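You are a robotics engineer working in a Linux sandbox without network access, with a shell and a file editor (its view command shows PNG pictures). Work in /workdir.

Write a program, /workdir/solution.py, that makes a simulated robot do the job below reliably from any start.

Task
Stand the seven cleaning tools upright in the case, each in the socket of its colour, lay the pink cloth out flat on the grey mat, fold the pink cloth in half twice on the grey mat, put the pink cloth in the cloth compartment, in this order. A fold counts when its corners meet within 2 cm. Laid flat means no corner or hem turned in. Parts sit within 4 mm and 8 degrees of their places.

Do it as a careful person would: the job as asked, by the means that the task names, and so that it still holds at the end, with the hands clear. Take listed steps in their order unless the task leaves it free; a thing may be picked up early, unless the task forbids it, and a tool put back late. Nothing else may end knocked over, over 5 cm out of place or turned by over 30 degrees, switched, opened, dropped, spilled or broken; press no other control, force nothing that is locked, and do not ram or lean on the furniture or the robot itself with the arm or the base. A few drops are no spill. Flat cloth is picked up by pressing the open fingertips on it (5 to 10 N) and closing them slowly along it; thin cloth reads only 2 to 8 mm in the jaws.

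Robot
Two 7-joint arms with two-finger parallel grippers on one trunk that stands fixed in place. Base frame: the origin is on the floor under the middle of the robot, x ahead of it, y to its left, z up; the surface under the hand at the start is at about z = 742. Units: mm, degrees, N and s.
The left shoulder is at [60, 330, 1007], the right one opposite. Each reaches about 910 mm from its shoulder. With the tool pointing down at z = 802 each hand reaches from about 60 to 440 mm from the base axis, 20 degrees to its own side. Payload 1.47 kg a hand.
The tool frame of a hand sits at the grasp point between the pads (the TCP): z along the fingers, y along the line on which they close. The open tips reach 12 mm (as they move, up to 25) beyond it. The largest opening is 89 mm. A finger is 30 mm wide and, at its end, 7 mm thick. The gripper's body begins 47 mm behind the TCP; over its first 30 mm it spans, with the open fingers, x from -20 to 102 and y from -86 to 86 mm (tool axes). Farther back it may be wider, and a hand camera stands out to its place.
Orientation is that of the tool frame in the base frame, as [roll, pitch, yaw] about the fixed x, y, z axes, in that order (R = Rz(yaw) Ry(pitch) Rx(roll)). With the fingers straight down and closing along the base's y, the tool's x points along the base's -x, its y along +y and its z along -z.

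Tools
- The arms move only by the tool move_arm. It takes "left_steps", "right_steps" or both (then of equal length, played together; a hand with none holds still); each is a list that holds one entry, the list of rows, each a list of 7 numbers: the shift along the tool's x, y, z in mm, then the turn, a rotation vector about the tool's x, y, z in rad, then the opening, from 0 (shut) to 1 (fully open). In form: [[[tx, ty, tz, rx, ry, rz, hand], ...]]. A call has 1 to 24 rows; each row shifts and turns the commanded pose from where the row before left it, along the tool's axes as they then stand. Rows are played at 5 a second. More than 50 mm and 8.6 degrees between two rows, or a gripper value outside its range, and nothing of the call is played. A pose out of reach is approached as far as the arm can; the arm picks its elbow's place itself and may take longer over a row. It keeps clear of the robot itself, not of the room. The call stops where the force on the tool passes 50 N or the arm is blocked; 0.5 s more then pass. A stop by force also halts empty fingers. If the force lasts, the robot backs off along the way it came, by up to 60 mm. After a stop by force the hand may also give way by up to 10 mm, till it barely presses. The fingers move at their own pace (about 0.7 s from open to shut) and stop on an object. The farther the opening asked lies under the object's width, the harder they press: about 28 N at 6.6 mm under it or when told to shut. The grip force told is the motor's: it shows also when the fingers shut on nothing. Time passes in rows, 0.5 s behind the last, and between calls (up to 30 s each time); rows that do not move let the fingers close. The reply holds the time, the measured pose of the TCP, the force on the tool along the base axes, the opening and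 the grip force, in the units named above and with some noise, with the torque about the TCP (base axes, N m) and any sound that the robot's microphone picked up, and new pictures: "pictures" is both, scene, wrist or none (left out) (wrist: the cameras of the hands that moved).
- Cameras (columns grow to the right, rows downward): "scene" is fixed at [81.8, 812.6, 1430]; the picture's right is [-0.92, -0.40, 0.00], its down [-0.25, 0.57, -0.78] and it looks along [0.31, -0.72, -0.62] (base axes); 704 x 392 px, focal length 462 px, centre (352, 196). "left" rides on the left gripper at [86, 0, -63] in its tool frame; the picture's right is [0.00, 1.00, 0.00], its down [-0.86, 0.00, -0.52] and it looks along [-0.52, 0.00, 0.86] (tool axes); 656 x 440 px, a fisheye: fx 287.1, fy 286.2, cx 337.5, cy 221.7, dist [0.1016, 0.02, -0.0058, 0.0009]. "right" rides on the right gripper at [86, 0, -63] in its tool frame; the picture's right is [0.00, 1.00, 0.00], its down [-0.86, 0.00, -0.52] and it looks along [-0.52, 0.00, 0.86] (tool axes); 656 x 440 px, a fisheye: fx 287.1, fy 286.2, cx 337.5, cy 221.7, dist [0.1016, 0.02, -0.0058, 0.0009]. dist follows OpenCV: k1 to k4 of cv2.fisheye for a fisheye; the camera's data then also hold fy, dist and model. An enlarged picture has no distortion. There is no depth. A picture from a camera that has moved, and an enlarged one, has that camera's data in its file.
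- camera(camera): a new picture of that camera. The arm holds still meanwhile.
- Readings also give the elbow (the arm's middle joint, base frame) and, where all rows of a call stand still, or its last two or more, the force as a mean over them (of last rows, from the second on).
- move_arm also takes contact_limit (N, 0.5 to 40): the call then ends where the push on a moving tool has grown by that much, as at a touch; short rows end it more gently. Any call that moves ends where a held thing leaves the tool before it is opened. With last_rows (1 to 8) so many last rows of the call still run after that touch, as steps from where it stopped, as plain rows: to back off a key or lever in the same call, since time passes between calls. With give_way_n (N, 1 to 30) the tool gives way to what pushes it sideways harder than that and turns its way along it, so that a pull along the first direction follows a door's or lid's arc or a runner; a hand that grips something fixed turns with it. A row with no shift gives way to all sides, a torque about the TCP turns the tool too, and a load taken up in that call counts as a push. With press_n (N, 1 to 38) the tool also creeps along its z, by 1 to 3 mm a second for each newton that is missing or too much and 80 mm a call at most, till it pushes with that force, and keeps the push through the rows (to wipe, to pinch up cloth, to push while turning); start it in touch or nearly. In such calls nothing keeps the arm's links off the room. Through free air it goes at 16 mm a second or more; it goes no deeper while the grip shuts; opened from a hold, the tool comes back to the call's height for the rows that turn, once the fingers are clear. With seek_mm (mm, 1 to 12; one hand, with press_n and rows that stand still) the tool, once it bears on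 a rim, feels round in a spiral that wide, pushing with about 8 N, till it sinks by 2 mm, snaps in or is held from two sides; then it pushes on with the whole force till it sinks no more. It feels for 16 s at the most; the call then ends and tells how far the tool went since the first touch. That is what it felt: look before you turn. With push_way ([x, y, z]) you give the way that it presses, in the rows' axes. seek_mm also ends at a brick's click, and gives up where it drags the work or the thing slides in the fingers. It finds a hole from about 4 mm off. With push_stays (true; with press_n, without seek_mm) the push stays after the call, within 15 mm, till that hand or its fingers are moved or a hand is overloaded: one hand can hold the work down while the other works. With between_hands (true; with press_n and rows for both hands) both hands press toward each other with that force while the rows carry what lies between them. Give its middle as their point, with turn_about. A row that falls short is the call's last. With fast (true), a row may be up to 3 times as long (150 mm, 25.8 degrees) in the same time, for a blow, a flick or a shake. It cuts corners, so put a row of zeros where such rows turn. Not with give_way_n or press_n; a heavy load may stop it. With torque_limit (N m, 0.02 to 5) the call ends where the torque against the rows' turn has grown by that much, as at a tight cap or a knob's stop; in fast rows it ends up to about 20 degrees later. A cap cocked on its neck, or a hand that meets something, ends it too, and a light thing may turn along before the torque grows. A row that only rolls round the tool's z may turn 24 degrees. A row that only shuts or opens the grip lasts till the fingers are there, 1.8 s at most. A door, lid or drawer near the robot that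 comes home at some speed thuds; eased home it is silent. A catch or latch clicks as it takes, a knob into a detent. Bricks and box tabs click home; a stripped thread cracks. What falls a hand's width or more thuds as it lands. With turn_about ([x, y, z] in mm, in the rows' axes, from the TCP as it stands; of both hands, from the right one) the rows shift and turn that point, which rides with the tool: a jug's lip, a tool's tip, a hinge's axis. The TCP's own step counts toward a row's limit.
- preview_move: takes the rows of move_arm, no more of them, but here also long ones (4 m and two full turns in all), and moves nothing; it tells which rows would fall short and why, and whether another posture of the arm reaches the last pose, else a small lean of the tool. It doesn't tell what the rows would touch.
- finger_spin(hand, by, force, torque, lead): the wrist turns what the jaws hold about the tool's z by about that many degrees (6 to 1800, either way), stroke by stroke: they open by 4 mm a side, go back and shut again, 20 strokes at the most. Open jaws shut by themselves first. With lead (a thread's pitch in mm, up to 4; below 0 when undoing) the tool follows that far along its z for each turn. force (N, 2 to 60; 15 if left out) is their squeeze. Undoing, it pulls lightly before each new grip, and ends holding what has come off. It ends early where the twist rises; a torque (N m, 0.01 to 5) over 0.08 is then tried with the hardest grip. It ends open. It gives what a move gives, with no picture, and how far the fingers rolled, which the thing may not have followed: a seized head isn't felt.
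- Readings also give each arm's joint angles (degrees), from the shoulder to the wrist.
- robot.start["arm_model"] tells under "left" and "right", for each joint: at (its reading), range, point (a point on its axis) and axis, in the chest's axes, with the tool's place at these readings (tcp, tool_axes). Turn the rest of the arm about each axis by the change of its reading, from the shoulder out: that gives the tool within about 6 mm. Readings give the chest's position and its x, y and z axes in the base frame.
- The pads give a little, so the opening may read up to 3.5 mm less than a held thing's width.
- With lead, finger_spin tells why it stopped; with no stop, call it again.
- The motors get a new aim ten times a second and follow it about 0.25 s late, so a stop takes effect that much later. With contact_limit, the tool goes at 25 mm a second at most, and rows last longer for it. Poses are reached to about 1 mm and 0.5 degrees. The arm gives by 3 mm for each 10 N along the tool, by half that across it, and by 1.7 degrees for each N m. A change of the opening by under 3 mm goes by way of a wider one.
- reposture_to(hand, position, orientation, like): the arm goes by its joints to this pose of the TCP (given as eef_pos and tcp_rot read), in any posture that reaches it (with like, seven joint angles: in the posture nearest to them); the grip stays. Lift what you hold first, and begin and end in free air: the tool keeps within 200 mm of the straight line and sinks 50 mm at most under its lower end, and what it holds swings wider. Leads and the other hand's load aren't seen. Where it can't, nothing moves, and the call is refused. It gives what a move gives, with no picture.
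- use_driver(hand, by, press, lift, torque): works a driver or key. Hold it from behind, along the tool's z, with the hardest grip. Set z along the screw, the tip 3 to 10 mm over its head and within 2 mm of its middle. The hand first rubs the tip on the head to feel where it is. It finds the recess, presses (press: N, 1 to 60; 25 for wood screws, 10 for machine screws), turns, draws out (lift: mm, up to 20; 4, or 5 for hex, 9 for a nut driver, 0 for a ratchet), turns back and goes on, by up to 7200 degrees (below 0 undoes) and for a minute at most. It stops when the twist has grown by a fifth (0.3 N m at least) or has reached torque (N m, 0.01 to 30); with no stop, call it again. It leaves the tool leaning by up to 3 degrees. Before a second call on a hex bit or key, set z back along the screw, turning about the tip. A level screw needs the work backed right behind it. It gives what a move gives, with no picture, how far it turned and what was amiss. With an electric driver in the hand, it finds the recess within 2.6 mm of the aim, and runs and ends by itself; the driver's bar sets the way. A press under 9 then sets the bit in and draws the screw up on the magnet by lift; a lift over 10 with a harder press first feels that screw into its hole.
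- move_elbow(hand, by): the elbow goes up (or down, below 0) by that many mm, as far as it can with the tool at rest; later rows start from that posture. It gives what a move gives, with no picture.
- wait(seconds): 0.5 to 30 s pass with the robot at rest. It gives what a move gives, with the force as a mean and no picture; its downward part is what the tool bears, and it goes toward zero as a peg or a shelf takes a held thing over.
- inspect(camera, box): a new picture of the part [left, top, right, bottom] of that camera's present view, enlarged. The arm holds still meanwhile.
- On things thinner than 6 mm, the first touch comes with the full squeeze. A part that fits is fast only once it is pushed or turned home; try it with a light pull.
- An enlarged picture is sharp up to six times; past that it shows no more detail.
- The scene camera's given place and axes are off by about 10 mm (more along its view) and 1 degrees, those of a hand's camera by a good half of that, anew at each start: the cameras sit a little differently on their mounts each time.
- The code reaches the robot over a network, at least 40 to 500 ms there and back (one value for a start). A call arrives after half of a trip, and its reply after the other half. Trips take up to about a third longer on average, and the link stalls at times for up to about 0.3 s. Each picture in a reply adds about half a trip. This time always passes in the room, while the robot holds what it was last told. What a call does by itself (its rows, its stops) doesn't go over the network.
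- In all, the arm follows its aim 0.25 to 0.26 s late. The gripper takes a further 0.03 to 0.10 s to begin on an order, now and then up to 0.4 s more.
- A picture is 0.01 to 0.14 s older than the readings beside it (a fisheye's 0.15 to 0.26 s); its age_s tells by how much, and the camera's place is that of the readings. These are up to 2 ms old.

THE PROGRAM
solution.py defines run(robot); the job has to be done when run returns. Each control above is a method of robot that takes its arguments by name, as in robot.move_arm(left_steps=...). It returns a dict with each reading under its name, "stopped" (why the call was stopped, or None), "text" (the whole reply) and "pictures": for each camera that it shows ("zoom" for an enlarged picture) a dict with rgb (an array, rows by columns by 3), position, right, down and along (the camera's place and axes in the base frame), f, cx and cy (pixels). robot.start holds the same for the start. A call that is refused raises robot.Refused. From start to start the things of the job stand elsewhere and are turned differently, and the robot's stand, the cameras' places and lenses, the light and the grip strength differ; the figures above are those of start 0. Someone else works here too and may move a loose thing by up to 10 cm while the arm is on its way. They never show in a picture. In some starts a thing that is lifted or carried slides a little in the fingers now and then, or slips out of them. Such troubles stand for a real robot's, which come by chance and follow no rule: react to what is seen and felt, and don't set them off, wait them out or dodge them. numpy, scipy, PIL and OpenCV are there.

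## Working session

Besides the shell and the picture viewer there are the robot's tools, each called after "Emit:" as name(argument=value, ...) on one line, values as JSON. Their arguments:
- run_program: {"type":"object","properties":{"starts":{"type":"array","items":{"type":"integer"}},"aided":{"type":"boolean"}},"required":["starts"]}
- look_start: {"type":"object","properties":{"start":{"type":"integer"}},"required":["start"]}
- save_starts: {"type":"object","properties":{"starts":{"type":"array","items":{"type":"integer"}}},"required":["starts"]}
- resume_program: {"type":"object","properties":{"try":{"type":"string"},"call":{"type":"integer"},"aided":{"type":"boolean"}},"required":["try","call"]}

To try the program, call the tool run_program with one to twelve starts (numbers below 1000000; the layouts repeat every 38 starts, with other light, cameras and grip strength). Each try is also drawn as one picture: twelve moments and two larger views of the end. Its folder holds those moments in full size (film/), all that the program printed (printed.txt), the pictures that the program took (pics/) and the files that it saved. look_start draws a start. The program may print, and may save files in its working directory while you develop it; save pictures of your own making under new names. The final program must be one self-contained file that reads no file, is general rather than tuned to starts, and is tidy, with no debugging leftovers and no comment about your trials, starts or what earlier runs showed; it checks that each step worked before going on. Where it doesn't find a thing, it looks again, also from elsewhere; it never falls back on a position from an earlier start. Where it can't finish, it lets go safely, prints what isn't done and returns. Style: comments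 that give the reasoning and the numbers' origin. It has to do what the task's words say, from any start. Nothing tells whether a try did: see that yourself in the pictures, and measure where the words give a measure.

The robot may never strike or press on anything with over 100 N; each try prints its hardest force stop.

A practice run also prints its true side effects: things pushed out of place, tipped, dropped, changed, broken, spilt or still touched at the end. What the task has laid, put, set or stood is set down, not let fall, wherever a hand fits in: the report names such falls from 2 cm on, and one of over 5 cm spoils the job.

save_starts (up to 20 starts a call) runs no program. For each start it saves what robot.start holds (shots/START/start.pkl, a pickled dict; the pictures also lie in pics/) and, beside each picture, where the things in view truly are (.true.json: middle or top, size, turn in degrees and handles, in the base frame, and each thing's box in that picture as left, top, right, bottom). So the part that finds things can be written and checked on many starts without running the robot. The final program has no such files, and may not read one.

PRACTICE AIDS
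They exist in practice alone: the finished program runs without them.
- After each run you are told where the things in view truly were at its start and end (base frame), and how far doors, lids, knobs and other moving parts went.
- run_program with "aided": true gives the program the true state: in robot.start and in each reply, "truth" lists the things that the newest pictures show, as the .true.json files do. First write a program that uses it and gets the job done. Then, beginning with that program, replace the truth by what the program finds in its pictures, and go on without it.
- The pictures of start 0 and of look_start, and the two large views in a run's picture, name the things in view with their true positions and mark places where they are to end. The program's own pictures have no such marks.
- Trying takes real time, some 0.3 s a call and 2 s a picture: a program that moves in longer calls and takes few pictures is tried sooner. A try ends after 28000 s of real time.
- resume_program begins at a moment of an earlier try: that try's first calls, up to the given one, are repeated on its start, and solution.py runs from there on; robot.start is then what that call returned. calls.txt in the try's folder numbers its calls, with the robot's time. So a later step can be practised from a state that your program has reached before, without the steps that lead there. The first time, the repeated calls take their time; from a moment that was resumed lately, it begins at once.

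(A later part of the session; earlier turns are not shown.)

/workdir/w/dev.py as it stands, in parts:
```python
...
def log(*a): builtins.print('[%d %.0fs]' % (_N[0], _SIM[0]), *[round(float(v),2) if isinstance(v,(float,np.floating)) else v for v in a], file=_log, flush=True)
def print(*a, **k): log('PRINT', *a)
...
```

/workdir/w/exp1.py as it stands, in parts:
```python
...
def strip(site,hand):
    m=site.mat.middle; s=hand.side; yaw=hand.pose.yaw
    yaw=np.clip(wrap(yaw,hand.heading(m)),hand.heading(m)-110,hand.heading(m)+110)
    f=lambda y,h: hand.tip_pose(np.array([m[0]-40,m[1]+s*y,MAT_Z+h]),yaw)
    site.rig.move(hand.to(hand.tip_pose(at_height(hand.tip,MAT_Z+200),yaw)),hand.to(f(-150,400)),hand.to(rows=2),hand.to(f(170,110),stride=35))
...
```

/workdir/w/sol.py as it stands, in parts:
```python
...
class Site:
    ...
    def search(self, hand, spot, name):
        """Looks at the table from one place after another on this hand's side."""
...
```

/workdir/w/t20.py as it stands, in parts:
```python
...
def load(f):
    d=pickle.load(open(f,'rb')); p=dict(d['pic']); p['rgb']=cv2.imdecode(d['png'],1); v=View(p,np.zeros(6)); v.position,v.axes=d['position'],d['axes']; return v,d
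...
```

View /workdir/w/a.png

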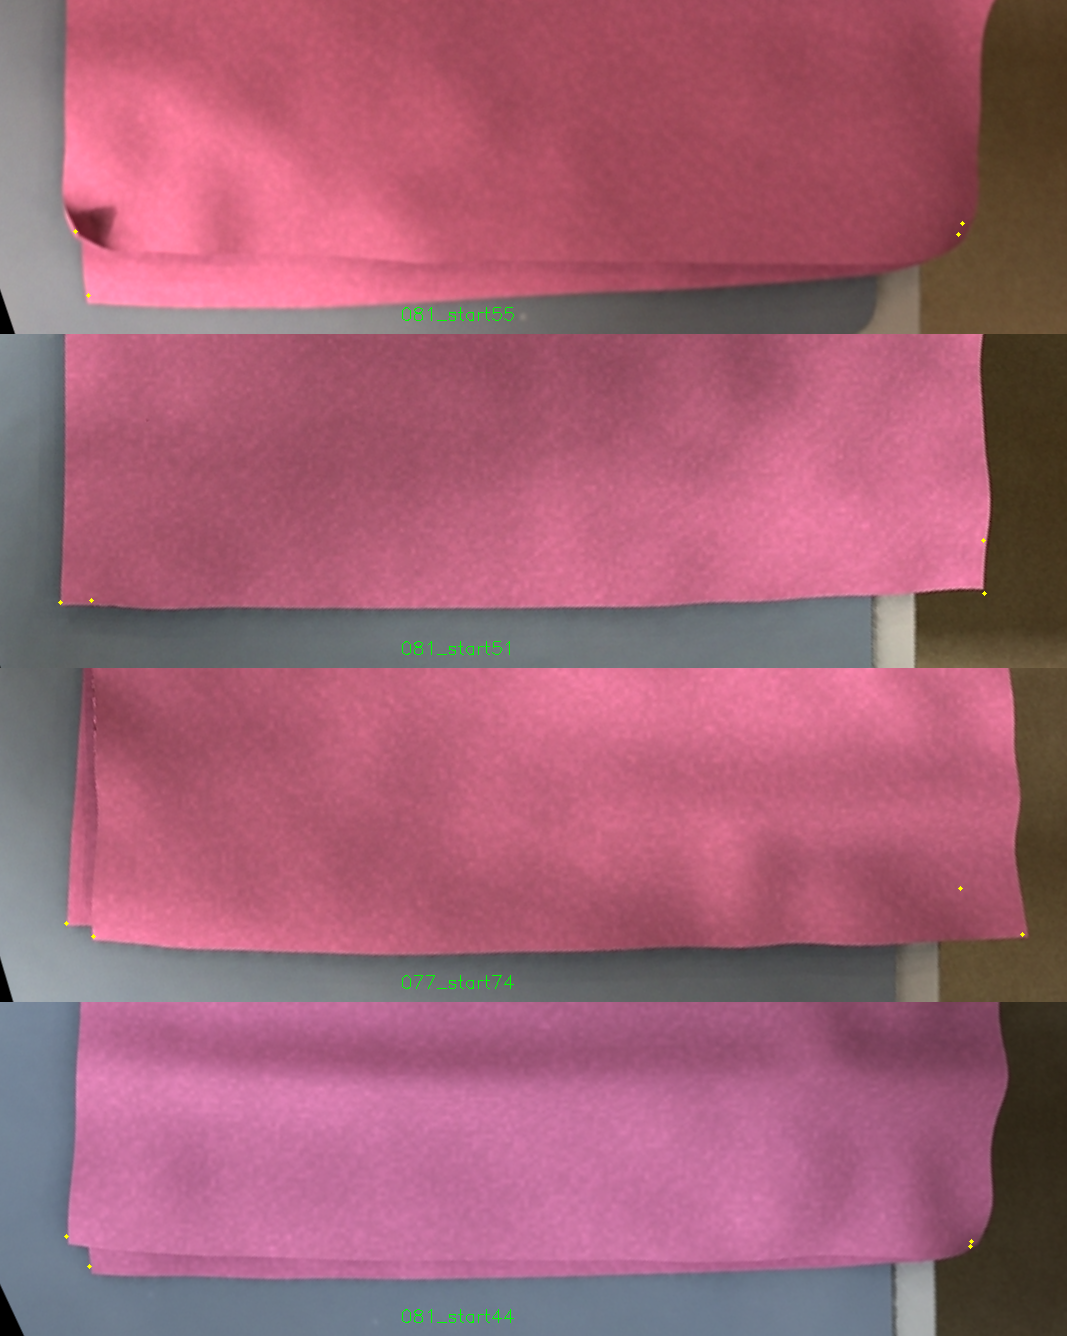

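```bash
cd /workdir; cat > w/t21.py <<'E'
import sys,re,glob,numpy as np,pickle
np.set_printoptions(precision=0,suppress=True)
for d in sorted(sum([glob.glob(f'/workdir/runs/{a}_*') for a in sys.argv[1:]],[])):
    on=False
    for l in open(d+'/log.txt'):
        t=l.split('] ',1)[-1].strip()
        if t.startswith('outline area'): n=int(l[1:].split()[0])
        if t.startswith('fold ['): on=True; C=pickle.load(open(f'{d}/o{n:04d}.pkl','rb'))['truth']; P=[]; G={}
        if not on: continue
        if 'press_n' in t: P.append({h:(np.array(p.split(),float),np.array(F.split(),float),np.array(M.split(),float),np.array(r.split(),float)) for h,p,F,M,r in re.findall(r'([LR]) \[(.*?)\] F\[(.*?)\] M\[(.*?)\] rot\[(.*?)\]',t)})
        if t.startswith('pinched'): G[t.split()[1].upper()]=float(t.split()[2]),np.array(re.search(r'\[(.*)\]',t).group(1).split(),float)
        if t.startswith('ONCE'):
            on=False; O=np.array(eval(re.search(r'\[\[.*\]\]',t).group()))
            for h,idx in (('L',np.argsort(C[:,1])[2:]),('R',np.argsort(C[:,1])[:2])):
                a,b=sorted(idx,key=lambda i:C[i,0]); u=(C[b]-C[a])[:2]; L=np.linalg.norm(u); u/=L
                off=(P[0][h][0][:2]-(C[a]+C[b])[:2]/2)@u
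                print(d[14:].replace('start',''),h,'len %d aim %4.0f'%(L,-2*off),'e %3d sum %d'%(O[b,0]-O[a,0],O[b,0]+O[a,0]),'dy %3d'%(O[b,1]-O[a,1]),'z',O[a,2],O[b,2],'g',G[h][0],'near %d'%G[h][1][1],'M',P[0][h][2][0],'roll %.1f'%P[0][h][3][1],len(P))
E
python3 w/t21.py 077 081
```

```text
077_40 L len 275 aim   -5 e   2 sum 224 dy  -2 z 3 1 g 4.0 near -105 M -11.0 roll -0.3 2
077_40 R len 275 aim   -1 e   2 sum 222 dy   2 z 5 4 g 3.9 near -105 M 30.0 roll -0.0 2
077_41 L len 275 aim    0 e   0 sum 212 dy  -4 z 3 1 g 3.0 near -105 M -22.0 roll 0.2 2
077_41 R len 272 aim    2 e  10 sum 220 dy   0 z 4 1 g 2.4 near -103 M 12.0 roll -0.1 2
077_43 L len 274 aim   -5 e   0 sum 214 dy   3 z 2 1 g 3.2 near 102 M 7.0 roll -0.6 2
077_43 R len 269 aim    5 e   6 sum 218 dy   6 z 3 1 g 2.7 near -101 M 18.0 roll -0.2 2
077_55 L len 264 aim   11 e  17 sum 219 dy  -6 z 11 1 g 8.6 near 97 M -10.0 roll 0.0 2
077_55 R len 272 aim   -5 e  -1 sum 223 dy   1 z 3 1 g 3.2 near 103 M 27.0 roll 0.1 2
077_58 L len 273 aim    2 e  -2 sum 222 dy   1 z 8 1 g 3.8 near -102 M -16.0 roll -0.0 2
077_58 R len 267 aim  -14 e  -5 sum 217 dy  -1 z 1 1 g 4.2 near 101 M 3.0 roll 0.2 2
077_60 L len 267 aim  -11 e   0 sum 218 dy   3 z 6 1 g 3.4 near -95 M -18.0 roll 0.2 2
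077_60 R len 275 aim    2 e   2 sum 220 dy   4 z 5 4 g 3.5 near -104 M 22.0 roll -0.4 2
077_71 L len 271 aim    1 e   2 sum 222 dy   4 z 2 1 g 2.3 near -103 M -12.0 roll 0.0 2
077_71 R len 268 aim   -2 e  -4 sum 202 dy   7 z 14 5 g 3.2 near -97 M 23.0 roll 0.3 2
077_74 L len 277 aim   -1 e  -4 sum 204 dy  -9 z 1 1 g 2.6 near -92 M -20.0 roll -0.1 2
077_74 R len 270 aim  -11 e  -9 sum 201 dy -17 z 13 4 g 2.2 near 100 M 8.0 roll 0.2 2
081_38 L len 268 aim    4 e   4 sum 220 dy  -9 z 12 1 g 2.3 near 100 M -20.0 roll 0.3 2
081_38 R len 271 aim   -2 e   4 sum 220 dy   0 z 3 1 g 4.2 near -102 M -13.0 roll 0.1 2
081_39 L len 276 aim    2 e   2 sum 222 dy   0 z 3 1 g 3.4 near -106 M -18.0 roll 0.1 2
081_39 R len 271 aim   -2 e   2 sum 218 dy   3 z 3 1 g 2.8 near -102 M 16.0 roll -0.4 2
081_42 L len 262 aim  -11 e  -4 sum 212 dy  -1 z 7 1 g 3.2 near -100 M -11.0 roll -0.1 2
081_42 R len 273 aim    5 e   5 sum 217 dy   7 z 14 6 g 3.2 near -100 M 28.0 roll -0.2 2
081_44 L len 274 aim    6 e   9 sum 211 dy   6 z 1 1 g 4.6 near 84 M -20.0 roll -0.1 2
081_44 R len 271 aim   -2 e   2 sum 224 dy   8 z 3 1 g 3.4 near 103 M 11.0 roll -0.2 2
081_46 L len 270 aim   -3 e   3 sum 217 dy   3 z 6 1 g 3.2 near -102 M -5.0 roll -0.3 2
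081_46 R len 268 aim    1 e   8 sum 216 dy   6 z 5 6 g 3.1 near -102 M 17.0 roll -0.1 2
081_51 L len 277 aim   -1 e   0 sum 220 dy   8 z 4 2 g 2.9 near -103 M -8.0 roll -0.1 2
081_51 R len 272 aim   -6 e -14 sum 204 dy  14 z 10 1 g 3.6 near 90 M -2.0 roll 0.3 2
081_55 L len 266 aim    9 e  24 sum 228 dy   1 z 14 1 g 9.5 near 98 M -6.0 roll -0.3 2
081_55 R len 269 aim   -7 e  -2 sum 222 dy   4 z 2 1 g 3.7 near 104 M 28.0 roll -0.4 2
081_60 L len 269 aim   -5 e   1 sum 219 dy   6 z 5 1 g 3.1 near -99 M -22.0 roll 0.0 2
081_60 R len 270 aim    6 e   1 sum 221 dy   7 z 4 1 g 3.3 near -106 M 19.0 roll -0.0 2
081_73 L len 274 aim   -1 e   4 sum 212 dy  -5 z 3 1 g 3.1 near 102 M -2.0 roll -0.6 2
081_73 R len 264 aim   11 e  10 sum 230 dy   1 z 3 3 g 3.0 near -102 M 15.0 roll 0.0 2
```

```bash
cd /workdir; F=""; for r in 081_start51 081_start44 077_start74 081_start55 077_start40 077_start71; do for n in $(awk '/\] fold \[/{on=1} on&&/pinched/{print substr($1,2); c++} c==2{exit}' runs/$r/log.txt); do F="$F runs/$r/t$(printf %04d $n).png"; done; done; python3 w/mont.py 4 360 $F
```

```text
Traceback (most recent call last):
  File "/workdir/w/mont.py", line 24, in <module>
    mont([f for s in sys.argv[3:] for f in expand(s)],'w/a.png',int(sys.argv[1]),int(sys.argv[2]))
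    ~~~~^^^^^^^^^^^^^^^^^^^^^^^^^^^^^^^^^^^^^^^^^^^^^^^^^^^^^^^^^^^^^^^^^^^^^^^^^^^^^^^^^^^^^^^^^^
  File "/workdir/w/mont.py", line 5, in mont
    ims=[Image.open(f).convert('RGB') for f in files]
         ~~~~~~~~~~^^^
FileNotFoundError: [Errno 2] No such file or directory: 'runs/081_start51/t0461.png'
```

View /workdir/w/a.png

```text
The path /workdir/w/a.png does not exist. Please provide a valid path.
```

```bash
cd /workdir; ls runs/081_start51/*.png | tr '\n' ' ' | sed 's#runs/081_start51/##g'; grep -n -B8 -A3 '\[461 ' runs/081_start51/log.txt | cut -c1-330 | head -30
```

```text
film.png o0226.png o0230.png o0255.png o0274.png o0295.png o0312.png o0328.png o0348.png o0365.png o0382.png o0400.png o0417.png o0434.png o0450.png o0482.png o0498.png o0538.png s0519.png t0487.png 407-[451 722s]   . e_arm 1  1r R [ 351.6 -184.6 1078.1] F[0.8 0.7 0. ] g89.0/0 J[  8 -42  13 137  11  72 -10]  
408-[452 725s]   . e_arm 13  3r R [ 416.4 -298.6  838.4] F[-0.3  1.  -0.2] g58.1/0 J[  21   -8  -21  149   14   40 -106]  
409-[453 726s]   . e_arm 1  1r L [ 361.3  500.8 1028. ] F[ 1.4 -0.2  0.1] g88.9/0 J[  8 -30 -30 131 -15  77  10]  
410-[454 730s]   . e_arm 16  3r L [391.1 -24.7 835. ] F[-0.9  0.2  0.6] g58.3/0 J[ 50   9  -4 132  16  30 -53]  
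411-[457 733s]   . e_arm 4  1r L [392.2 -39.2 784.5] F[-0.2 -0.1 -0.1] g58.3/0 J[ 53  18  -6 130  23  24 -58] R [ 415.  -285.2  783.9] F[ 0.2  0.  -0.4] g58.1/0 J[  23    2  -20  151   26   31 -114]  
412-[458 734s]   . e_arm 2  1r L [392.2 -38.2 772.7] F[0.3 0.6 0.2] g58.3/0 J[ 52  20  -5 131  25  22 -60] R [ 416.2 -285.8  772.3] F[0.5 1.  0. ] g58.1/0 J[  24    4  -20  150   28   29 -116]  
413-[459 736s]   . e_arm 8 {'press_n': 8.0} 8r L [394.  -40.  766.7] F[0.  2.3 6.2] M[ -8 -12   2] rot[12.4 -0.1] g57.6/1 J[ 52  21  -4 130  26  21 -61] R [ 419.  -283.3  766.3] F[-0.4  0.2 10.1] M[-2 -6  1] rot[11.5  0.3] g58.7/2 J[  24    6  -19  150   30   28 -117]  
414-[460 746s]   . e_arm 12 {'press_n': 8.0} 35r L [397.2 -41.4 770.6] F[3.  0.5 7.5] M[12 -8  6] rot[12.6 -0.6] g5.3/5 J[ 52  21  -4 130  25  21 -60] R [ 417.3 -284.6  770.2] F[-1.2  0.4  8.4] M[ 6 -3  1] rot[11.7  0. ] g7.0/5 J[  23    5  -19  150   29   28 -116]  
415:[461 748s]   . e_arm 4  5r L [391.8 -40.6 794.4] F[-0.5 -0.8 -0.8] g2.9/27 J[ 53  17  -6 130  22  25 -57] R [ 416.5 -285.6  798.7] F[-0.3 -0.3  0.6] g3.6/28 J[  23   -1  -20  150   21   33 -110]  
416:[461 748s] pinched l 2.9 corner [ -19.2 -103.6   22.9]
417:[461 748s] pinched r 3.6 corner [-31.1  90.2  25.2]
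418-[462 752s]   . e_arm 17  16r L [213.8 -56.8 907.6] F[-0.4 -1.3 -0.8] g2.9/28 J[ 61 -13   6 144   9  38 -30] R [ 230.2 -300.   900.8] F[ 0.8  1.7 -0.4] g3.6/28 J[ 16 -18 -13 148   3  90 -86]  
419-[463 753s]   . e_arm 4  5r L [214.3 -58.2 908.2] F[-1.  -1.   0.3] g2.9/28 J[ 61 -13   5 144  10  38 -31] R [ 230.9 -301.1  902.8] F[0.2 0.7 0.3] g3.6/28 J[ 16 -17 -13 147   3  90 -85]  
420-[464 758s]   . e_arm 24  24r L [429.8 -57.5 777. ] F[-1.1 -1.3 -0.1] g2.9/28 J[ 35  54  -5  74  37  91 -68] R [ 428.6 -303.3  778.2] F[0.7 0.2 0.4] g3.6/28 J[ 11  38 -16 103  17  90 -98]  
```

```bash
cd /workdir; python3 w/fe.py 077 081 | sed -E 's/ \[[0-9,]+\] g[0-9.]+ g[0-9.]+ o[0-9]+ o[0-9]+//' | sed -E 's/(F1:[0-9]+) [^ ]+/\1/' ; awk '/folded\? 1/{on=1} on' runs/081_start39/log.txt | grep -v ' \. e_arm\|outline area' | cut -c1-130 | head -20
```

```text
077_40 F1:3 s[124,127,275,276] m5 F2:7 [[0,-1,2],[6,-2,3],[6,-1,5]] s[127,129,139,139] m3
077_41 F1:12 s[125,130,277,277] m9 F2:13 [[0,-3,2],[-5,-8,7],[7,-3,10]] s[130,135,138,141] m6
077_43 F1:10 s[126,127,269,274] m8 F2:11 [[3,4,1],[-2,-2,8],[-3,0,10]] s[130,130,138,140] m2
077_55 F1:20 s[124,144,269,279] m8
077_58 F1:7 s[126,127,279,284] m7 F2:7 [[-4,-2,5],[-1,4,6],[2,-1,7]] s[127,128,139,144] m3
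077_60 F1:6 s[126,126,273,279] m4 F2:8 [[0,2,1],[-1,0,6],[-2,1,8]] s[129,130,138,140] m2
077_71 F1:17 s[125,142,272,274] m7 F2:17 [[-3,-3,0],[2,-1,2],[7,-1,14]] s[137,137,141,143] m5
077_74 F1:19 s[139,139,272,287] m9 F2:16 [[-2,-3,0],[0,3,1],[8,-10,8]] s[139,142,142,144] m4
081_38 F1:14 s[133,141,274,274] m9 F2:19 [[2,-7,10],[7,4,11],[6,-3,18]] s[137,139,144,144] m4
081_39 F1:5 s[123,143,271,277] m12
081_42 F1:12 s[126,126,275,279] m3 F2:12 [[-3,0,2],[-2,-8,3],[-4,-4,11]] s[127,129,139,140] m3
081_44 F1:11 s[124,126,276,277] m8 F2:15 [[9,11,0],[0,0,7],[0,4,11]] s[128,132,137,146] m6
081_46 F1:12 s[125,127,270,273] m5 F2:11 [[2,2,4],[5,-8,7],[2,-3,8]] s[127,130,138,140] m2
081_51 F1:21 s[126,132,275,280] m10 F2:21 [[-2,-21,1],[-4,-9,2],[6,-3,8]] s[129,130,141,147] m6
081_55 F1:27 s[126,136,266,287] m11 F2:24 [[22,4,11],[6,1,12],[6,1,15]] s[139,141,143,143] m4
081_60 F1:8 s[124,126,273,278] m4 F2:16 [[-1,5,6],[-3,-1,14],[-2,3,16]] s[129,132,139,142] m2
081_73 F1:13 s[126,128,270,280] m8 F2:14 [[-2,-2,2],[4,-4,2],[9,2,10]] s[128,132,133,147] m5
[420 706s] folded? 1 [143.2 270.9 123.  276.9] [12.4  5.6  0.8  3.6]
[420 706s] flat? 0.48 [143.2 270.9 123.  276.9] [12.4  5.6  0.8  3.6]
[433 718s] end [ 533.3 -310.8] [519.4 -45.8] (np.float64(3.313182260085456), np.float64(0.05612430386046227)) 0.35
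[433 718s] end [ 533.3 -310.8] [508.2 -42.2] (np.float64(3.313182260085456), np.float64(0.046036427785306665)) 0.0
[433 718s] anchor left -1 [441.3 -42.9]
[443 743s] pinched l 2.4 corner [-28.7   9.5   6.9]
[447 756s]   . elbow 0  5r R [ 361.5 -498.4 1030.7] F[-0.6  0.   0.3] g88.9/0 J[-20 -26  -7 131  -3  75  -1]  
[450 760s] far 293.65 [(np.float64(0.57), array([292.2, -29.3]), array([133. ,  71.5]))] [np.float64(0.12), np.float64(0.09), np.f
[458 776s] pinched r 1.5 corner [ -1.5 -32.7   9.6]
[462 787s] taut 300.0 304.91
[470 802s] apex 9.78 205.86 [ 83.5 168.5] 0.08
[478 824s] pinched r 2.8 corner [-14.9 -32.1  23.3]
[481 830s] taut 245.0 200.64
[491 849s] flat? 0.64 [226.7 179.8 256.8 207.4] [15.2  2.8 10.9 16.8]
[491 849s] TIME
```

```bash
cd /workdir; cat src/40_tools.py; grep -v 'outline area' runs/086_start48/log.txt | awk '/purple/{on=1} on' | grep -E 'purple|PRINT' | cut -c7-150 | head -60
```

```text
# ------------------------------------------------------------------------------------------
# Packing the tools
# ------------------------------------------------------------------------------------------
SOCKET_DEPTH = CASE_TOP - CASE_FLOOR
SIDE_ROOM = 5.0     # between each open finger and the tool; neighbours stand from 18 mm away
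GOOD_CLEARANCE = 4.0
TALLEST = max(kind.height for kind in KINDS)


@dataclass(frozen=True)
class Grip:
    """A way to hold a tool: the fingertips at a height on it, and the hand tilted from its axis
    toward the camera's side, about the line on which the fingers close."""
    hand: Hand
    kind: Kind
    tilt: float
    height: float

    @classmethod
    def for_packing(cls, hand, kind, tilt):
        """With 22 mm of the pads on the tool, as long as that leaves 5 mm over the case."""
        return cls(hand, kind, tilt, max(kind.shoulder - 22, SOCKET_DEPTH + 5 + corner_drop(tilt)))

    @property
    def gap(self):
        return 2 * (self.kind.radius + SIDE_ROOM)

    def pose(self, tool, yaw):
        """The hand's pose on the upright tool."""
        return Pose.putting(TIP, tool.at(self.height), yaw, self.tilt * toward(yaw))


class Packer:
    """Takes the tools to their sockets."""

    def __init__(self, site):
        self.site, self.rig = site, site.rig
        self.loads = {}     # for a hand that holds a tool: the tool and the hand's pose as taken

    # -------------------------------------------------------------------------- planning
    def room(self, hand, pose, points, kind):
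        """The hand's clearance at a pose on a tool, if it can get there and lift from there.
        The fingers are meant to come close to case and table, so 2 mm are enough for those."""
        if not (hand.reaches(pose) and hand.reaches(pose + 120 * UP)):
            return -np.inf
        points = pose.to_base(points)
        fixed = self.site.fixed_clearance(points)
        return min(self.site.tool_clearance(points, kind), fixed if fixed < 2 else np.inf)

    def best_yaw(self, grip, tool):
        """The clearance and yaw of the roomiest way round that an upright tool can be held."""
        points, options = hand_points(grip.hand, grip.gap), []
        for twist in range(-112, 113, 7):
            yaw = grip.hand.heading(tool.foot) + twist
            room = self.room(grip.hand, grip.pose(tool, yaw), points, tool.kind)
            options.append((min(room, 14) - abs(twist) / 60, room, yaw))
        return max(options)[1:]

    def choose_grip(self, tool):
        """The straightest grip with room and reach both at the tool and at its socket (or else
        the roomiest), and its clearance."""
        options = []
        for tilt, hand in itertools.product((0, 10, 20, -10, 30, -20, 38, 46), self.rig.hands):
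            grip = Grip.for_packing(hand, tool.kind, tilt)
            options.append((grip, min(self.best_yaw(grip, at)[0] for at in (tool, self.site.socket(tool.kind)))))
            if options[-1][1] >= GOOD_CLEARANCE:
                break
        return max(options, key=lambda option: option[1])

    def choose_order(self, kinds):
        """The usual order; but a hand that has to lean out over the near sockets to reach the
        far ones must fill those first."""
        site, known = self.site, self.site.tools

        def tightest(order):
            site.tools, rooms = dict(known), [GOOD_CLEARANCE]
            for kind in order:
                rooms += [self.choose_grip(known[kind])[1]] if known[kind].upright else []
                site.tools[kind] = site.socket(kind)
            site.tools = known
            return min(rooms)

        def lateness(kind, weight):
            return KINDS.index(kind) - weight * length(site.socket(kind).foot - self.rig.left.shoulder)

        if tightest(kinds) >= GOOD_CLEARANCE:
            return kinds
        return max((sorted(kinds, key=lambda kind: lateness(kind, weight)) for weight in (0, 0.03, 0.1, 1)), key=tightest)

    def free_places(self, kind):
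        """Places on the bare table with 40 mm of room round them; roomy ones in easy reach first."""
        site = self.site
        places = level_grid(site.mat.to_base(TABLE_FROM_MAT.mean(axis=0)), 400, TABLE_Z, 40).reshape(-1, 3)
        places = places[site.on_table(places, 60) & (site.ground(places) == TABLE_Z)]
        rooms = np.array([min(site.tool_clearance(place[None], kind), site.case_distance(place[None])[0],
                              site.mat.to_local(place)[1] - MAT_SIZE[1] / 2) for place in places])
        costs = np.abs(length(places - self.rig.left.shoulder) - 560) / 5 - np.minimum(rooms, 110)
        return [places[index] for index in np.argsort(costs) if rooms[index] > 40 + kind.radius]

    def grips_on_lying(self, tool, leans, shares=(0.7, 0.5)):
        """Each (grip, pose) with room on a lying tool, at these shares of its length. The fingers
        lean toward its foot by one of the given angles, with the camera toward its top (side 1)
        or toward its foot (-1)."""
        kind = tool.kind
        for (side, lean), share, hand in itertools.product(leans, shares, self.rig.hands):
            grip = Grip(hand, kind, side * (90 - lean), share * kind.shoulder)
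            fingers = -np.sin(np.radians(lean)) * tool.axis - np.cos(np.radians(lean)) * UP
            past_axis = (kind.radius - 3 - corner_drop(lean)) / -fingers[2]
            pose = Pose.putting(TIP, tool.at(grip.height) + past_axis * fingers,
                                bearing(side * tool.axis), -lean * tool.axis[:2])
            if self.room(hand, pose, hand_points(hand, grip.gap), kind) > 2:
                yield grip, pose

    # -------------------------------------------------------------------------- moving
    def descend(self, hand, pose, heights):
        """Comes down on a pose in stages, each of which takes out what the last one missed.
        Going on downward keeps the play in the joints to one side."""
        for height in heights:
            self.rig.move(hand.to(pose + height * UP, stride=12))

    def held(self, hand):
        tool, pose = self.loads[hand]
        return tool.carried(pose, hand.pose)

    def take(self, grip, pose):
        """Takes a tool at about that pose. Someone may have moved it, or put another beside it,
        so the hand looks again from just above and feels its way down."""
        site, rig, hand, kind = self.site, self.rig, grip.hand, grip.kind
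        rig.rest(rig.other(hand))
        expected = site.tools[kind]
        over = expected.hull()[:, 2].max() + 20 + corner_drop(length(pose.lean)) - pose.to_base(TIP)[2]
        # A steeply tilted hand has its camera right over the tool, so it looks from further back.
        end_on = bool(expected.upright and length((pose.to_base(hand.camera_at) - expected.foot)[:2]) < 25)
        site.travel(hand, pose + over * UP + end_on * at_height(-55 * toward(pose.yaw), TALLEST - kind.height), grip.gap)
        rig.settle()
        site.check_neighbours(hand.look(), expected)
        tool = refit_tool(hand.look_closely(expected.hull(30)), expected)
        if tool is None:
            raise Setback(f"the {kind.name} is no longer where it was")
        pose = pose.moved_with(expected.frame, tool.frame)
        self.descend(hand, pose, end_on * [over + TALLEST - kind.height] + [over - 8, over - 14])
        if rig.move(hand.to(pose, stride=4), contact_limit=4) and hand.pose.tcp[2] > pose.tcp[2] + 4:
            raise Setback(f"the fingers met something on their way to the {kind.name}")
        rig.move(hand.to(gap=2 * kind.radius - 8, rows=2), hand.to(rows=2))
        if abs(hand.gap - 2 * kind.radius) > 4:
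            raise Setback(f"the {kind.name} is not between the fingers")
        self.loads[hand] = tool.carried(pose, hand.pose), hand.pose
        del site.tools[kind]

    def release(self, hand):
        tool, gap = self.held(hand), hand.gap + 2 * SIDE_ROOM
        del self.loads[hand]
        self.rig.move(hand.to(gap=gap), hand.to(rows=2))
        self.rig.move(hand.to(hand.pose + (tool.hull()[:, 2].max() + 30 - hand.tip[2]) * UP, stride=12))

    def set_down(self, hand, pose):
        """Lowers a held tool until it bears on what is under it, and lets go."""
        self.site.travel(hand, pose + 25 * UP, load=self.held(hand).hull())
        self.rig.move(hand.to(pose + -10 * UP, stride=2), contact_limit=3)
        self.release(hand)

    def insert(self, grip):
        site, rig, hand, kind = self.site, self.rig, grip.hand, grip.kind
        yaw = self.best_yaw(grip, site.socket(kind))[1]
        site.travel(hand, grip.pose(site.socket(kind), yaw) + (SOCKET_DEPTH + 30) * UP, load=self.held(hand).hull())
        # Seen from the same place, rings and tool share the camera's errors, which so cancel.
        rig.settle()
        if not site.follow_case(hand.look_closely(socket_field(site.case))):
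            raise Setback("the case is no longer where it was")
        tool = refit_held(hand.look_closely(self.held(hand).hull(20)), self.held(hand), hand.pose)
        if tool is None:
            raise Setback(f"the {kind.name} has shifted too far in the fingers")
        axis = tool.axis @ hand.pose.axes
        tilt = np.degrees(np.arctan2(axis[0], -axis[2]))
        home = Pose.putting(hand.pose.to_local(tool.foot), site.socket(kind).foot, yaw, tilt * toward(yaw))
        self.descend(hand, home + SOCKET_DEPTH * UP, (20, 12, 6))
        rig.move(hand.to(home + -8 * UP, stride=2), contact_limit=4)
        if hand.gap < 2 * kind.radius - 5:
            raise Slipped(f"the {kind.name} has left the fingers")
        if hand.pose.tcp[2] - home.tcp[2] > 6:      # it bears on the rim or binds
            rig.move(hand.to(rows=3), press_n=8, seek_mm=4, push_way=(-UP @ hand.pose.axes).tolist())
        log('inserted', kind.name, hand.pose.tcp - home.tcp)
        if hand.pose.tcp[2] - home.tcp[2] > SOCKET_DEPTH / 2:
            raise Setback(f"the {kind.name} did not go into its socket")
        self.release(hand)
        site.tools[kind] = site.socket(kind)

    def stand_up(self, tool):
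        """Stands a fallen tool on a free place. The hand can't go level so near the table, so
        it takes the tool at a slant and makes the quarter turn through the vertical. Where
        there is no room for that, the tool is first laid where there is."""
        kind, slants = tool.kind, ((1, 28), (-1, 45))
        places = self.free_places(kind)
        for (grip, pose), place in itertools.product(self.grips_on_lying(tool, slants), places):
            room, yaw = self.best_yaw(grip, Tool(kind, place, UP))
            if room > 3 * GOOD_CLEARANCE:
                self.take(grip, pose)
                foot = grip.hand.pose.to_local(self.held(grip.hand).foot)
                return self.set_down(grip.hand, Pose.putting(foot, place, yaw, grip.tilt * toward(yaw)))
        steep = self.grips_on_lying(tool, itertools.product((1, -1), (0, 20, -20)), (0.5, 0.7, 0.3, 0.9, 0.2, 0.1))
        for (grip, pose), place, turn in itertools.product(steep, places, range(0, 360, 45)):
            axis = at_height(toward(turn), 0)
            laid = Tool(kind, place + kind.radius * UP - kind.height / 2 * axis, axis)
            goal = pose.moved_with(tool.frame, laid.frame) + (laid.foot[2] - tool.foot[2]) * UP
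            if (self.room(grip.hand, goal, hand_points(grip.hand, grip.gap), kind) > GOOD_CLEARANCE
                    and any(self.grips_on_lying(laid, slants))):
                self.take(grip, pose)
                return self.set_down(grip.hand, goal)
        raise NoRoom(f"there is no way to stand the {kind.name} up")

    def let_go(self):
        """Puts back what a hand still holds, and takes the hands clear."""
        for hand in self.rig.hands:
            if hand in self.loads and hand.gap > hand.asked_gap + 3:
                self.set_down(hand, self.loads[hand][1])
            self.loads.pop(hand, None)
            if hand.tip[2] < TABLE_Z + 120:
                self.rig.move(hand.to(gap=max(hand.gap + 6, hand.asked_gap)), hand.to(hand.pose + 60 * UP, stride=12))
            self.rig.rest(hand)

    def step(self):
        """Looks the table over and packs what is loose. Tells whether all was packed already."""
        site = self.site
        site.find_tools()
        loose = [kind for kind in KINDS if kind in site.tools and not site.packed(kind)]
        if not loose and len(site.tools) < len(KINDS):
            raise Setback("not found: " + ", ".join(kind.name for kind in KINDS if kind not in site.tools))
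        for kind in self.choose_order(loose):
            tool = site.tools[kind]
            # One that there is no room for may get some when the others are out of its way.
            with suppress(NoRoom):
                if not tool.upright:
                    self.stand_up(site.right_way_round(tool))
                    break
                grip, room = self.choose_grip(tool)
                if room > 0:
                    self.take(grip, grip.pose(tool, self.best_yaw(grip, tool)[1]))
                    self.insert(grip)
        return not loose


   spot purple dropper bottle 4 [487.1 285.3 740. ]
 grip purple dropper bottle l 0
   refit purple dropper bottle [1.5 4.1 0. ] [488.6 289.4 740. ]
   held purple dropper bottle [-2.8  1.1 -0.1]
 inserted purple dropper bottle [ 0.7 -1.6  0.4]
   spot purple dropper bottle 4 [649.1 414.3 770. ]
   spot purple dropper bottle 6 [649.1 414.3 770. ]
   spot purple dropper bottle 9 [649.1 414.3 770. ]
 grip purple dropper bottle l 0
   refit purple dropper bottle [10.4 -3.5  0. ] [659.5 410.8 770. ]
 PRINT Setback: the purple dropper bottle is not between the fingers
   spot purple dropper bottle 4 [649.1 414.3 770. ]
   spot purple dropper bottle 6 [649.1 414.3 770. ]
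   spot purple dropper bottle 9 [649.1 408.3 770. ]
 grip purple dropper bottle l 0
   refit purple dropper bottle [10.5  5.2  0. ] [659.5 413.5 770. ]
   held purple dropper bottle None
 PRINT Setback: the purple dropper bottle has shifted too far in the fingers
   spot purple dropper bottle 4 [649.1 414.3 770. ]
   spot purple dropper bottle 6 [649.1 414.3 770. ]
   spot purple dropper bottle 9 [649.1 411.3 770. ]
 grip purple dropper bottle l 0
   refit purple dropper bottle [ 9.1 -0.3  0. ] [658.1 411.  770. ]
 PRINT Setback: the purple dropper bottle is not between the fingers
   spot purple dropper bottle 4 [649.1 414.3 770. ]
   spot purple dropper bottle 6 [649.1 414.3 770. ]
   spot purple dropper bottle 9 [649.1 414.3 770. ]
 grip purple dropper bottle l 0
   refit purple dropper bottle [11.3 -2.8  0. ] [660.4 411.5 770. ]
 PRINT Setback: the purple dropper bottle is not between the fingers
   spot purple dropper bottle 4 [649.1 414.3 770. ]
   spot purple dropper bottle 6 [649.1 414.3 770. ]
   spot purple dropper bottle 9 [649.1 414.3 770. ]
 grip purple dropper bottle l 0
   refit purple dropper bottle [11.6 -2.6  0. ] [660.6 411.7 770. ]
 PRINT Setback: the purple dropper bottle is not between the fingers
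   spot purple dropper bottle 4 [649.1 414.3 770. ]
   spot purple dropper bottle 6 [649.1 414.3 770. ]
   spot purple dropper bottle 9 [649.1 414.3 770. ]
 grip purple dropper bottle l 0
   refit purple dropper bottle None None
 PRINT Setback: the purple dropper bottle is no longer where it was
   spot purple dropper bottle 4 [649.1 414.3 770. ]
   spot purple dropper bottle 6 [649.1 414.3 770. ]
   spot purple dropper bottle 9 [649.1 414.3 770. ]
 grip purple dropper bottle l 0
   refit purple dropper bottle [11.2 -2.4  0. ] [660.2 411.9 770. ]
 PRINT Setback: the purple dropper bottle is not between the fingers
   spot purple dropper bottle 4 [658.7 411.3 746. ]
```

```bash
cd /workdir; cat src/32_toolsee.py; sed -n '/def spot_tool/,/def right_way_round/p' src/35_site.py; grep -n "def " src/35_site.py | tr -s ' ' | cut -c1-60 | tr '\n' ';'; grep -n -A12 '^KINDS' src/10_base.py
```

```text
# ------------------------------------------------------------------------------------------
# Seeing the tools
# ------------------------------------------------------------------------------------------
@dataclass(frozen=True)
class Tool:
    """Where a tool is. With arrays for foot and axis it stands for many guesses at once."""
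    kind: Kind
    foot: np.ndarray        # the middle of its underside
    axis: np.ndarray
    contrast: float = 0.0   # along its edges, if it was fitted to a close picture

    @property
    def upright(self):
        return self.axis[2] > 0.9

    @property
    def frame(self):
        return Frame(self.foot[:2], 0.0 if self.upright else bearing(self.axis))

    @property
    def reversed(self):
        """The other way round, with its coloured body in the same place."""
        return Tool(self.kind, self.at(self.kind.body), -self.axis)

    def at(self, height):
        return self.foot + height * self.axis

    def carried(self, start, end):
        """Where it is once the hand that holds it has gone from one pose to the other."""
        return Tool(self.kind, end.to_base(start.to_local(self.foot)), end.axes @ start.axes.T @ self.axis)

    def distance(self, points):
        kind, offsets = self.kind, points - self.foot
        along = offsets @ self.axis
        aside = length(offsets - along[:, None] * self.axis)
        # Caps jut out a little; on a shoulder sits a low cone, and then a neck of up to 8.5 mm.
        return np.minimum(outside(aside - kind.radius - 0.5, -along, along - min(kind.shoulder + 6, kind.height)),
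                          outside(aside - 8.5, -along, along - kind.height))

    def surface(self, eye, heights, angles, beyond=0.0):
        """Points on its side (or that far beyond), at angles from the line that faces the eye."""
        across = unit(np.cross(self.axis, eye - self.foot))
        frame = np.stack(np.broadcast_arrays(np.cross(across, self.axis), across, self.axis), axis=-2)
        local = [[*(self.kind.radius + beyond) * toward(angle), height]
                 for height in heights for angle in angles]
        return self.foot[..., None, :] + np.array(local) @ frame

    def hull(self, beyond=0.0):
        heights = np.linspace(-beyond, self.kind.height + beyond, 9)
        return self.surface(np.zeros(3), heights, range(0, 360, 30), beyond)

    def likeness(self, view, match, lowest=0.0):
        """From 0 to 1: how well the colour in a picture fills this body, and ends at its edges."""
        body, eye = self.kind.body, view.position
        heights = np.linspace(lowest + 5, body - 5, 6)

        def colour(*where):
            return view.sample(match, self.surface(eye, *where)).mean(axis=-1)

        spill = (2 * colour(heights, (-90, 90), 4) + colour([lowest - 9], (-25, 0, 25), 4)
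                 + colour([self.kind.height - 4], [0], -self.kind.radius)) / 4
        # Seen from its end, the side is too narrow to tell anything.
        side_on = length(np.cross(unit(eye - self.at(body / 2)), self.axis))
        return np.maximum(colour(heights, (-45, 0, 45)) - 1.5 * spill, 0) * np.clip(side_on / 0.15 - 1, 0, 1)

    def edges(self, eye):
        """Points on the edges that the eye sees, and for each a direction along its edge."""
        rims = ((self.kind.radius, 1.0), *self.kind.rims)
        aside = length(np.cross(eye - self.foot, self.axis))
        points, further = [], []
        for (radius, height), (next_radius, next_height) in zip(rims, (*rims[1:], (0, 0))):
            beyond = radius - self.kind.radius
            arc = np.linspace(-70, 70, 15) if next_radius else np.arange(0, 360, 15)
            points.append(self.surface(eye, [height], arc, beyond))
            further.append(self.surface(eye, [height], arc + 1, beyond))
            if abs(next_radius - radius) < 0.5:     # a straight side, with its two outlines
                grazing = np.degrees(np.arccos(min(radius / aside, 0.9)))
                heights = np.arange(height + 2, next_height - 1, 3)
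                points.append(self.surface(eye, heights, (-grazing, grazing), beyond))
                further.append(points[-1] + self.axis)
        return np.concatenate(points), np.concatenate(further) - np.concatenate(points)


def fit_tool(view, place, doubts):
    """The tool's exact pose in a close picture, or None if it is not there. place(x) gives the
    pose for a few numbers x, each of which is mostly within its doubt of zero. The pose is
    the one whose edges cross the most contrast, searched in ever finer grids."""
    eye, count = view.position, len(doubts)
    kind = place(np.zeros(count)).kind
    channels = cv2.split(np.log(cv2.GaussianBlur(view.rgb, (0, 0), 1.0) + 25))
    grid = np.array(list(itertools.product(np.linspace(-1, 1, {2: 41, 3: 21, 4: 13}[count]), repeat=count)))
    x = np.zeros(count)
    for reach in (12.0, 4.0, 1.5, 0.5):
        points, along = place(x).edges(eye)
        across = unit(np.cross(eye - points, along))
        steps = np.arange(-2 * reach - 1, 2 * reach + 1, 0.1)
        lines = points[:, None] + steps[:, None] * across[:, None]
        slopes = [gaussian_filter1d(view.sample(channel, lines), 2, order=1) / 0.1 for channel in channels]
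        contrast = np.tanh(np.linalg.norm(slopes, axis=0) / 0.5)     # so that no edge outshouts the rest
        contrast = gaussian_filter1d(maximum_filter1d(contrast, 1 + 2 * int(reach / 2)), reach / 2)
        # How far each edge moves with each number; the grid is spread evenly over such moves.
        rates = np.stack([np.sum((place(x + step).edges(eye)[0] - points) * across, axis=1)
                          for step in np.eye(count)])
        spread = rates @ rates.T / len(points) + 0.16 * np.eye(count)
        changes = reach * grid @ np.linalg.inv(np.linalg.cholesky(spread))
        cells = np.clip(np.rint((changes @ rates - steps[0]) / 0.1).astype(int), 0, len(steps) - 1)
        scores = contrast[np.arange(len(points)), cells].mean(axis=1)
        scores -= 0.025 * np.sum(np.log1p(((x + changes) / doubts) ** 2), axis=1)
        x = x + changes[np.argmax(scores)]
    log('    fit', x, scores.max(), place(x).likeness(view, colour_match(view.rgb, kind)))
    # A tool scores about 0.7 (0.4 from its end) and clutter 0.3. The right colour adds to that,
    # and so does being just where it was expected.
    support = 0.2 * place(x).likeness(view, colour_match(view.rgb, kind)) + 0.13 * (length(x) < 1.5)
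    return replace(place(x), contrast=scores.max()) if scores.max() + support > 0.45 else None


def refit_tool(view, tool):
    """A tool that stands or lies where it was, give or take a centimetre, or None."""
    if tool.upright:
        return fit_tool(view, lambda x: Tool(tool.kind, tool.foot + [*x, 0], UP), (10, 10))
    half = tool.kind.body / 2

    def place(x):
        axis = at_height(toward(bearing(tool.axis) + x[2]), 0)
        return Tool(tool.kind, tool.at(half) + [x[0], x[1], 0] - half * axis, axis)

    return fit_tool(view, place, (10, 10, 15))


def refit_held(view, tool, pose):
    """A held tool as it really sits: between flat pads it can slide and pivot, and across
    them it seems a little off by what is left of the camera's error."""
    pivot = (pose.to_base(TIP) - tool.foot) @ tool.axis

    def place(x):
        axis = Rotation.from_rotvec(x[3] * pose.axes[:, 1], degrees=True).apply(tool.axis)
        return Tool(tool.kind, tool.at(pivot) + pose.axes @ x[:3] - pivot * axis, axis)

    return fit_tool(view, place, (1, 1.5, 3, 1))


    def spot_tool(self, kind, views, least=0.35):
        """The tool as it best explains these pictures: packed, standing or lying. Or None."""
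        matches = [colour_match(view.rgb, kind) for view in views]

        def best_two(scores):
            """A true place looks right from two sides, even if it is hidden from others."""
            return np.tensordot([0.4, 0.6], np.sort(scores, axis=0)[-2:], 1)

        def rated(foot, axis, lowest=0.0):
            foot, axis = (array.reshape(-1, 3) for array in np.broadcast_arrays(foot, axis))
            if not len(foot):
                return 0, None
            scores = best_two([Tool(kind, foot, axis).likeness(*seen, lowest) for seen in zip(views, matches)])
            return scores.max(), Tool(kind, foot[np.argmax(scores)], axis[np.argmax(scores)])

        def coloured(points):
            return points[best_two([view.sample(match, points) for view, match in zip(views, matches)]) > 0.5]

        places = level_grid(self.mat.to_base(TABLE_FROM_MAT.mean(axis=0)), 480, 0, 3.0).reshape(-1, 3)
        places = places[self.on_table(places, -30)]
        places[:, 2] = self.ground(places)
        level = at_height(toward(np.arange(0, 360, 12)), 0)
        low = 0.35 * kind.body      # under the label's white letters
        packed = rated(self.socket(kind).foot + level_grid(np.zeros(2), 2, 0, 2.0), UP, CASE_TOP - CASE_FLOOR)
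        standing = rated(coloured(places + low * UP) - low * UP, UP)
        lying = rated(coloured(places + kind.radius * UP)[:, None] - low * level, level)
        # The more freedom a guess has, the better it has to fit.
        score, tool = max((1.5 * packed[0], self.socket(kind)), standing, (lying[0] - 0.1, lying[1]),
                          key=lambda entry: entry[0])
        return tool if score > least else None

    def find_tools(self):
        """Looks the table over until all the tools are found. Packed ones hide each other, so
        where there is doubt it looks at the sockets from close by, and then everywhere else."""
        hand, views = self.rig.left, []
        self.rig.rest(self.rig.right)
        self.rig.rest(hand)
        self.check_case(hand)
        for places, distance in ((self.mat.to_base([(-20, 580), (-90, 430), (-20, 280), (-90, 130)]), 400),
                                 (self.case.to_base([(-120, -70), (-120, 70)]), 290),
                                 (self.mat.to_base([(60, -40), (160, 250), (160, 500)]), 400)):
            views += [self.look_down(hand, place, distance, slant=-12) for place in places]
            found = {kind: self.spot_tool(kind, views) for kind in KINDS}
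            self.tools = {kind: tool for kind, tool in found.items() if tool}
            if all(tool and tool.foot[2] < CASE_TOP for tool in found.values()):
                return

    def right_way_round(self, tool):
4:def finger_reach(gap):;9:def corner_drop(tilt):;15:def hand_points(hand, gap):;37: def __init__(self, rig):;42: def socket(self, kind):;46: def packed(self, kind):;50: def on_table(self, points, margin=0.0):;54: def ground(self, points):;56: def within(local, size):;63: def case_distance(self, points):;69: def fixed_clearance(self, points):;74: def tool_clearance(self, points, ignore=None):;78: def clearance(self, points):;81: def travel(self, hand, goal, gap=None, load=()):;96: def look_down(self, hand, place, distance=400, slant=0):;101: def search(self, hand, spot, name):;110: def balance_white(self, hand):;120: def calibrate(self, hand, views, doubt):;142: def survey(self):;155: def follow_case(self, view):;172: def check_case(self, hand):;183: def spot_tool(self, kind, views, least=0.35):;187: def best_two(scores):;191: def rated(foot, axis, lowest=0.0):;198: def coloured(points):;214: def find_tools(self):;230: def right_way_round(self, tool):;244: def check_neighbours(self, view, tool):;62:KINDS = (       # in packing order: those held lowest go first, while there is most room
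63-    Kind("green gel pot", 129, (-69, 23), 18, ((18.3, 44), (18.3, 54.5), (16.8, 56))),
64-    Kind("purple dropper bottle", 268, (-122, -62), 13, ((13, 52), (7, 58.5), (7, 68), (2.5, 79))),
65-    Kind("yellow keyboard brush", 42, (-69, 69), 10, ((10, 58), (8.2, 66), (8, 86))),
66-    Kind("blue screen spray", 222, (-122, 62), 16, ((16, 74), (8, 82), (6, 86), (6, 96), (5, 97))),
67-    Kind("teal lens pen", 181, (-69, -69), 9.5, ((9.8, 64), (9.8, 74.5), (8.3, 76))),
68-    Kind("orange swab tube", 19, (-69, -26), 12, ((12.3, 72), (12.3, 82.5), (10.8, 84))),
69-    Kind("red air duster", 2, (-122, 0), 17, ((17, 82), (8, 90), (6, 94), (6, 104), (5, 105))),
70-)
71-
72-
73-class Setback(Exception):
74-    """A step did not go as planned; its caller makes things safe, looks and tries again."""
```

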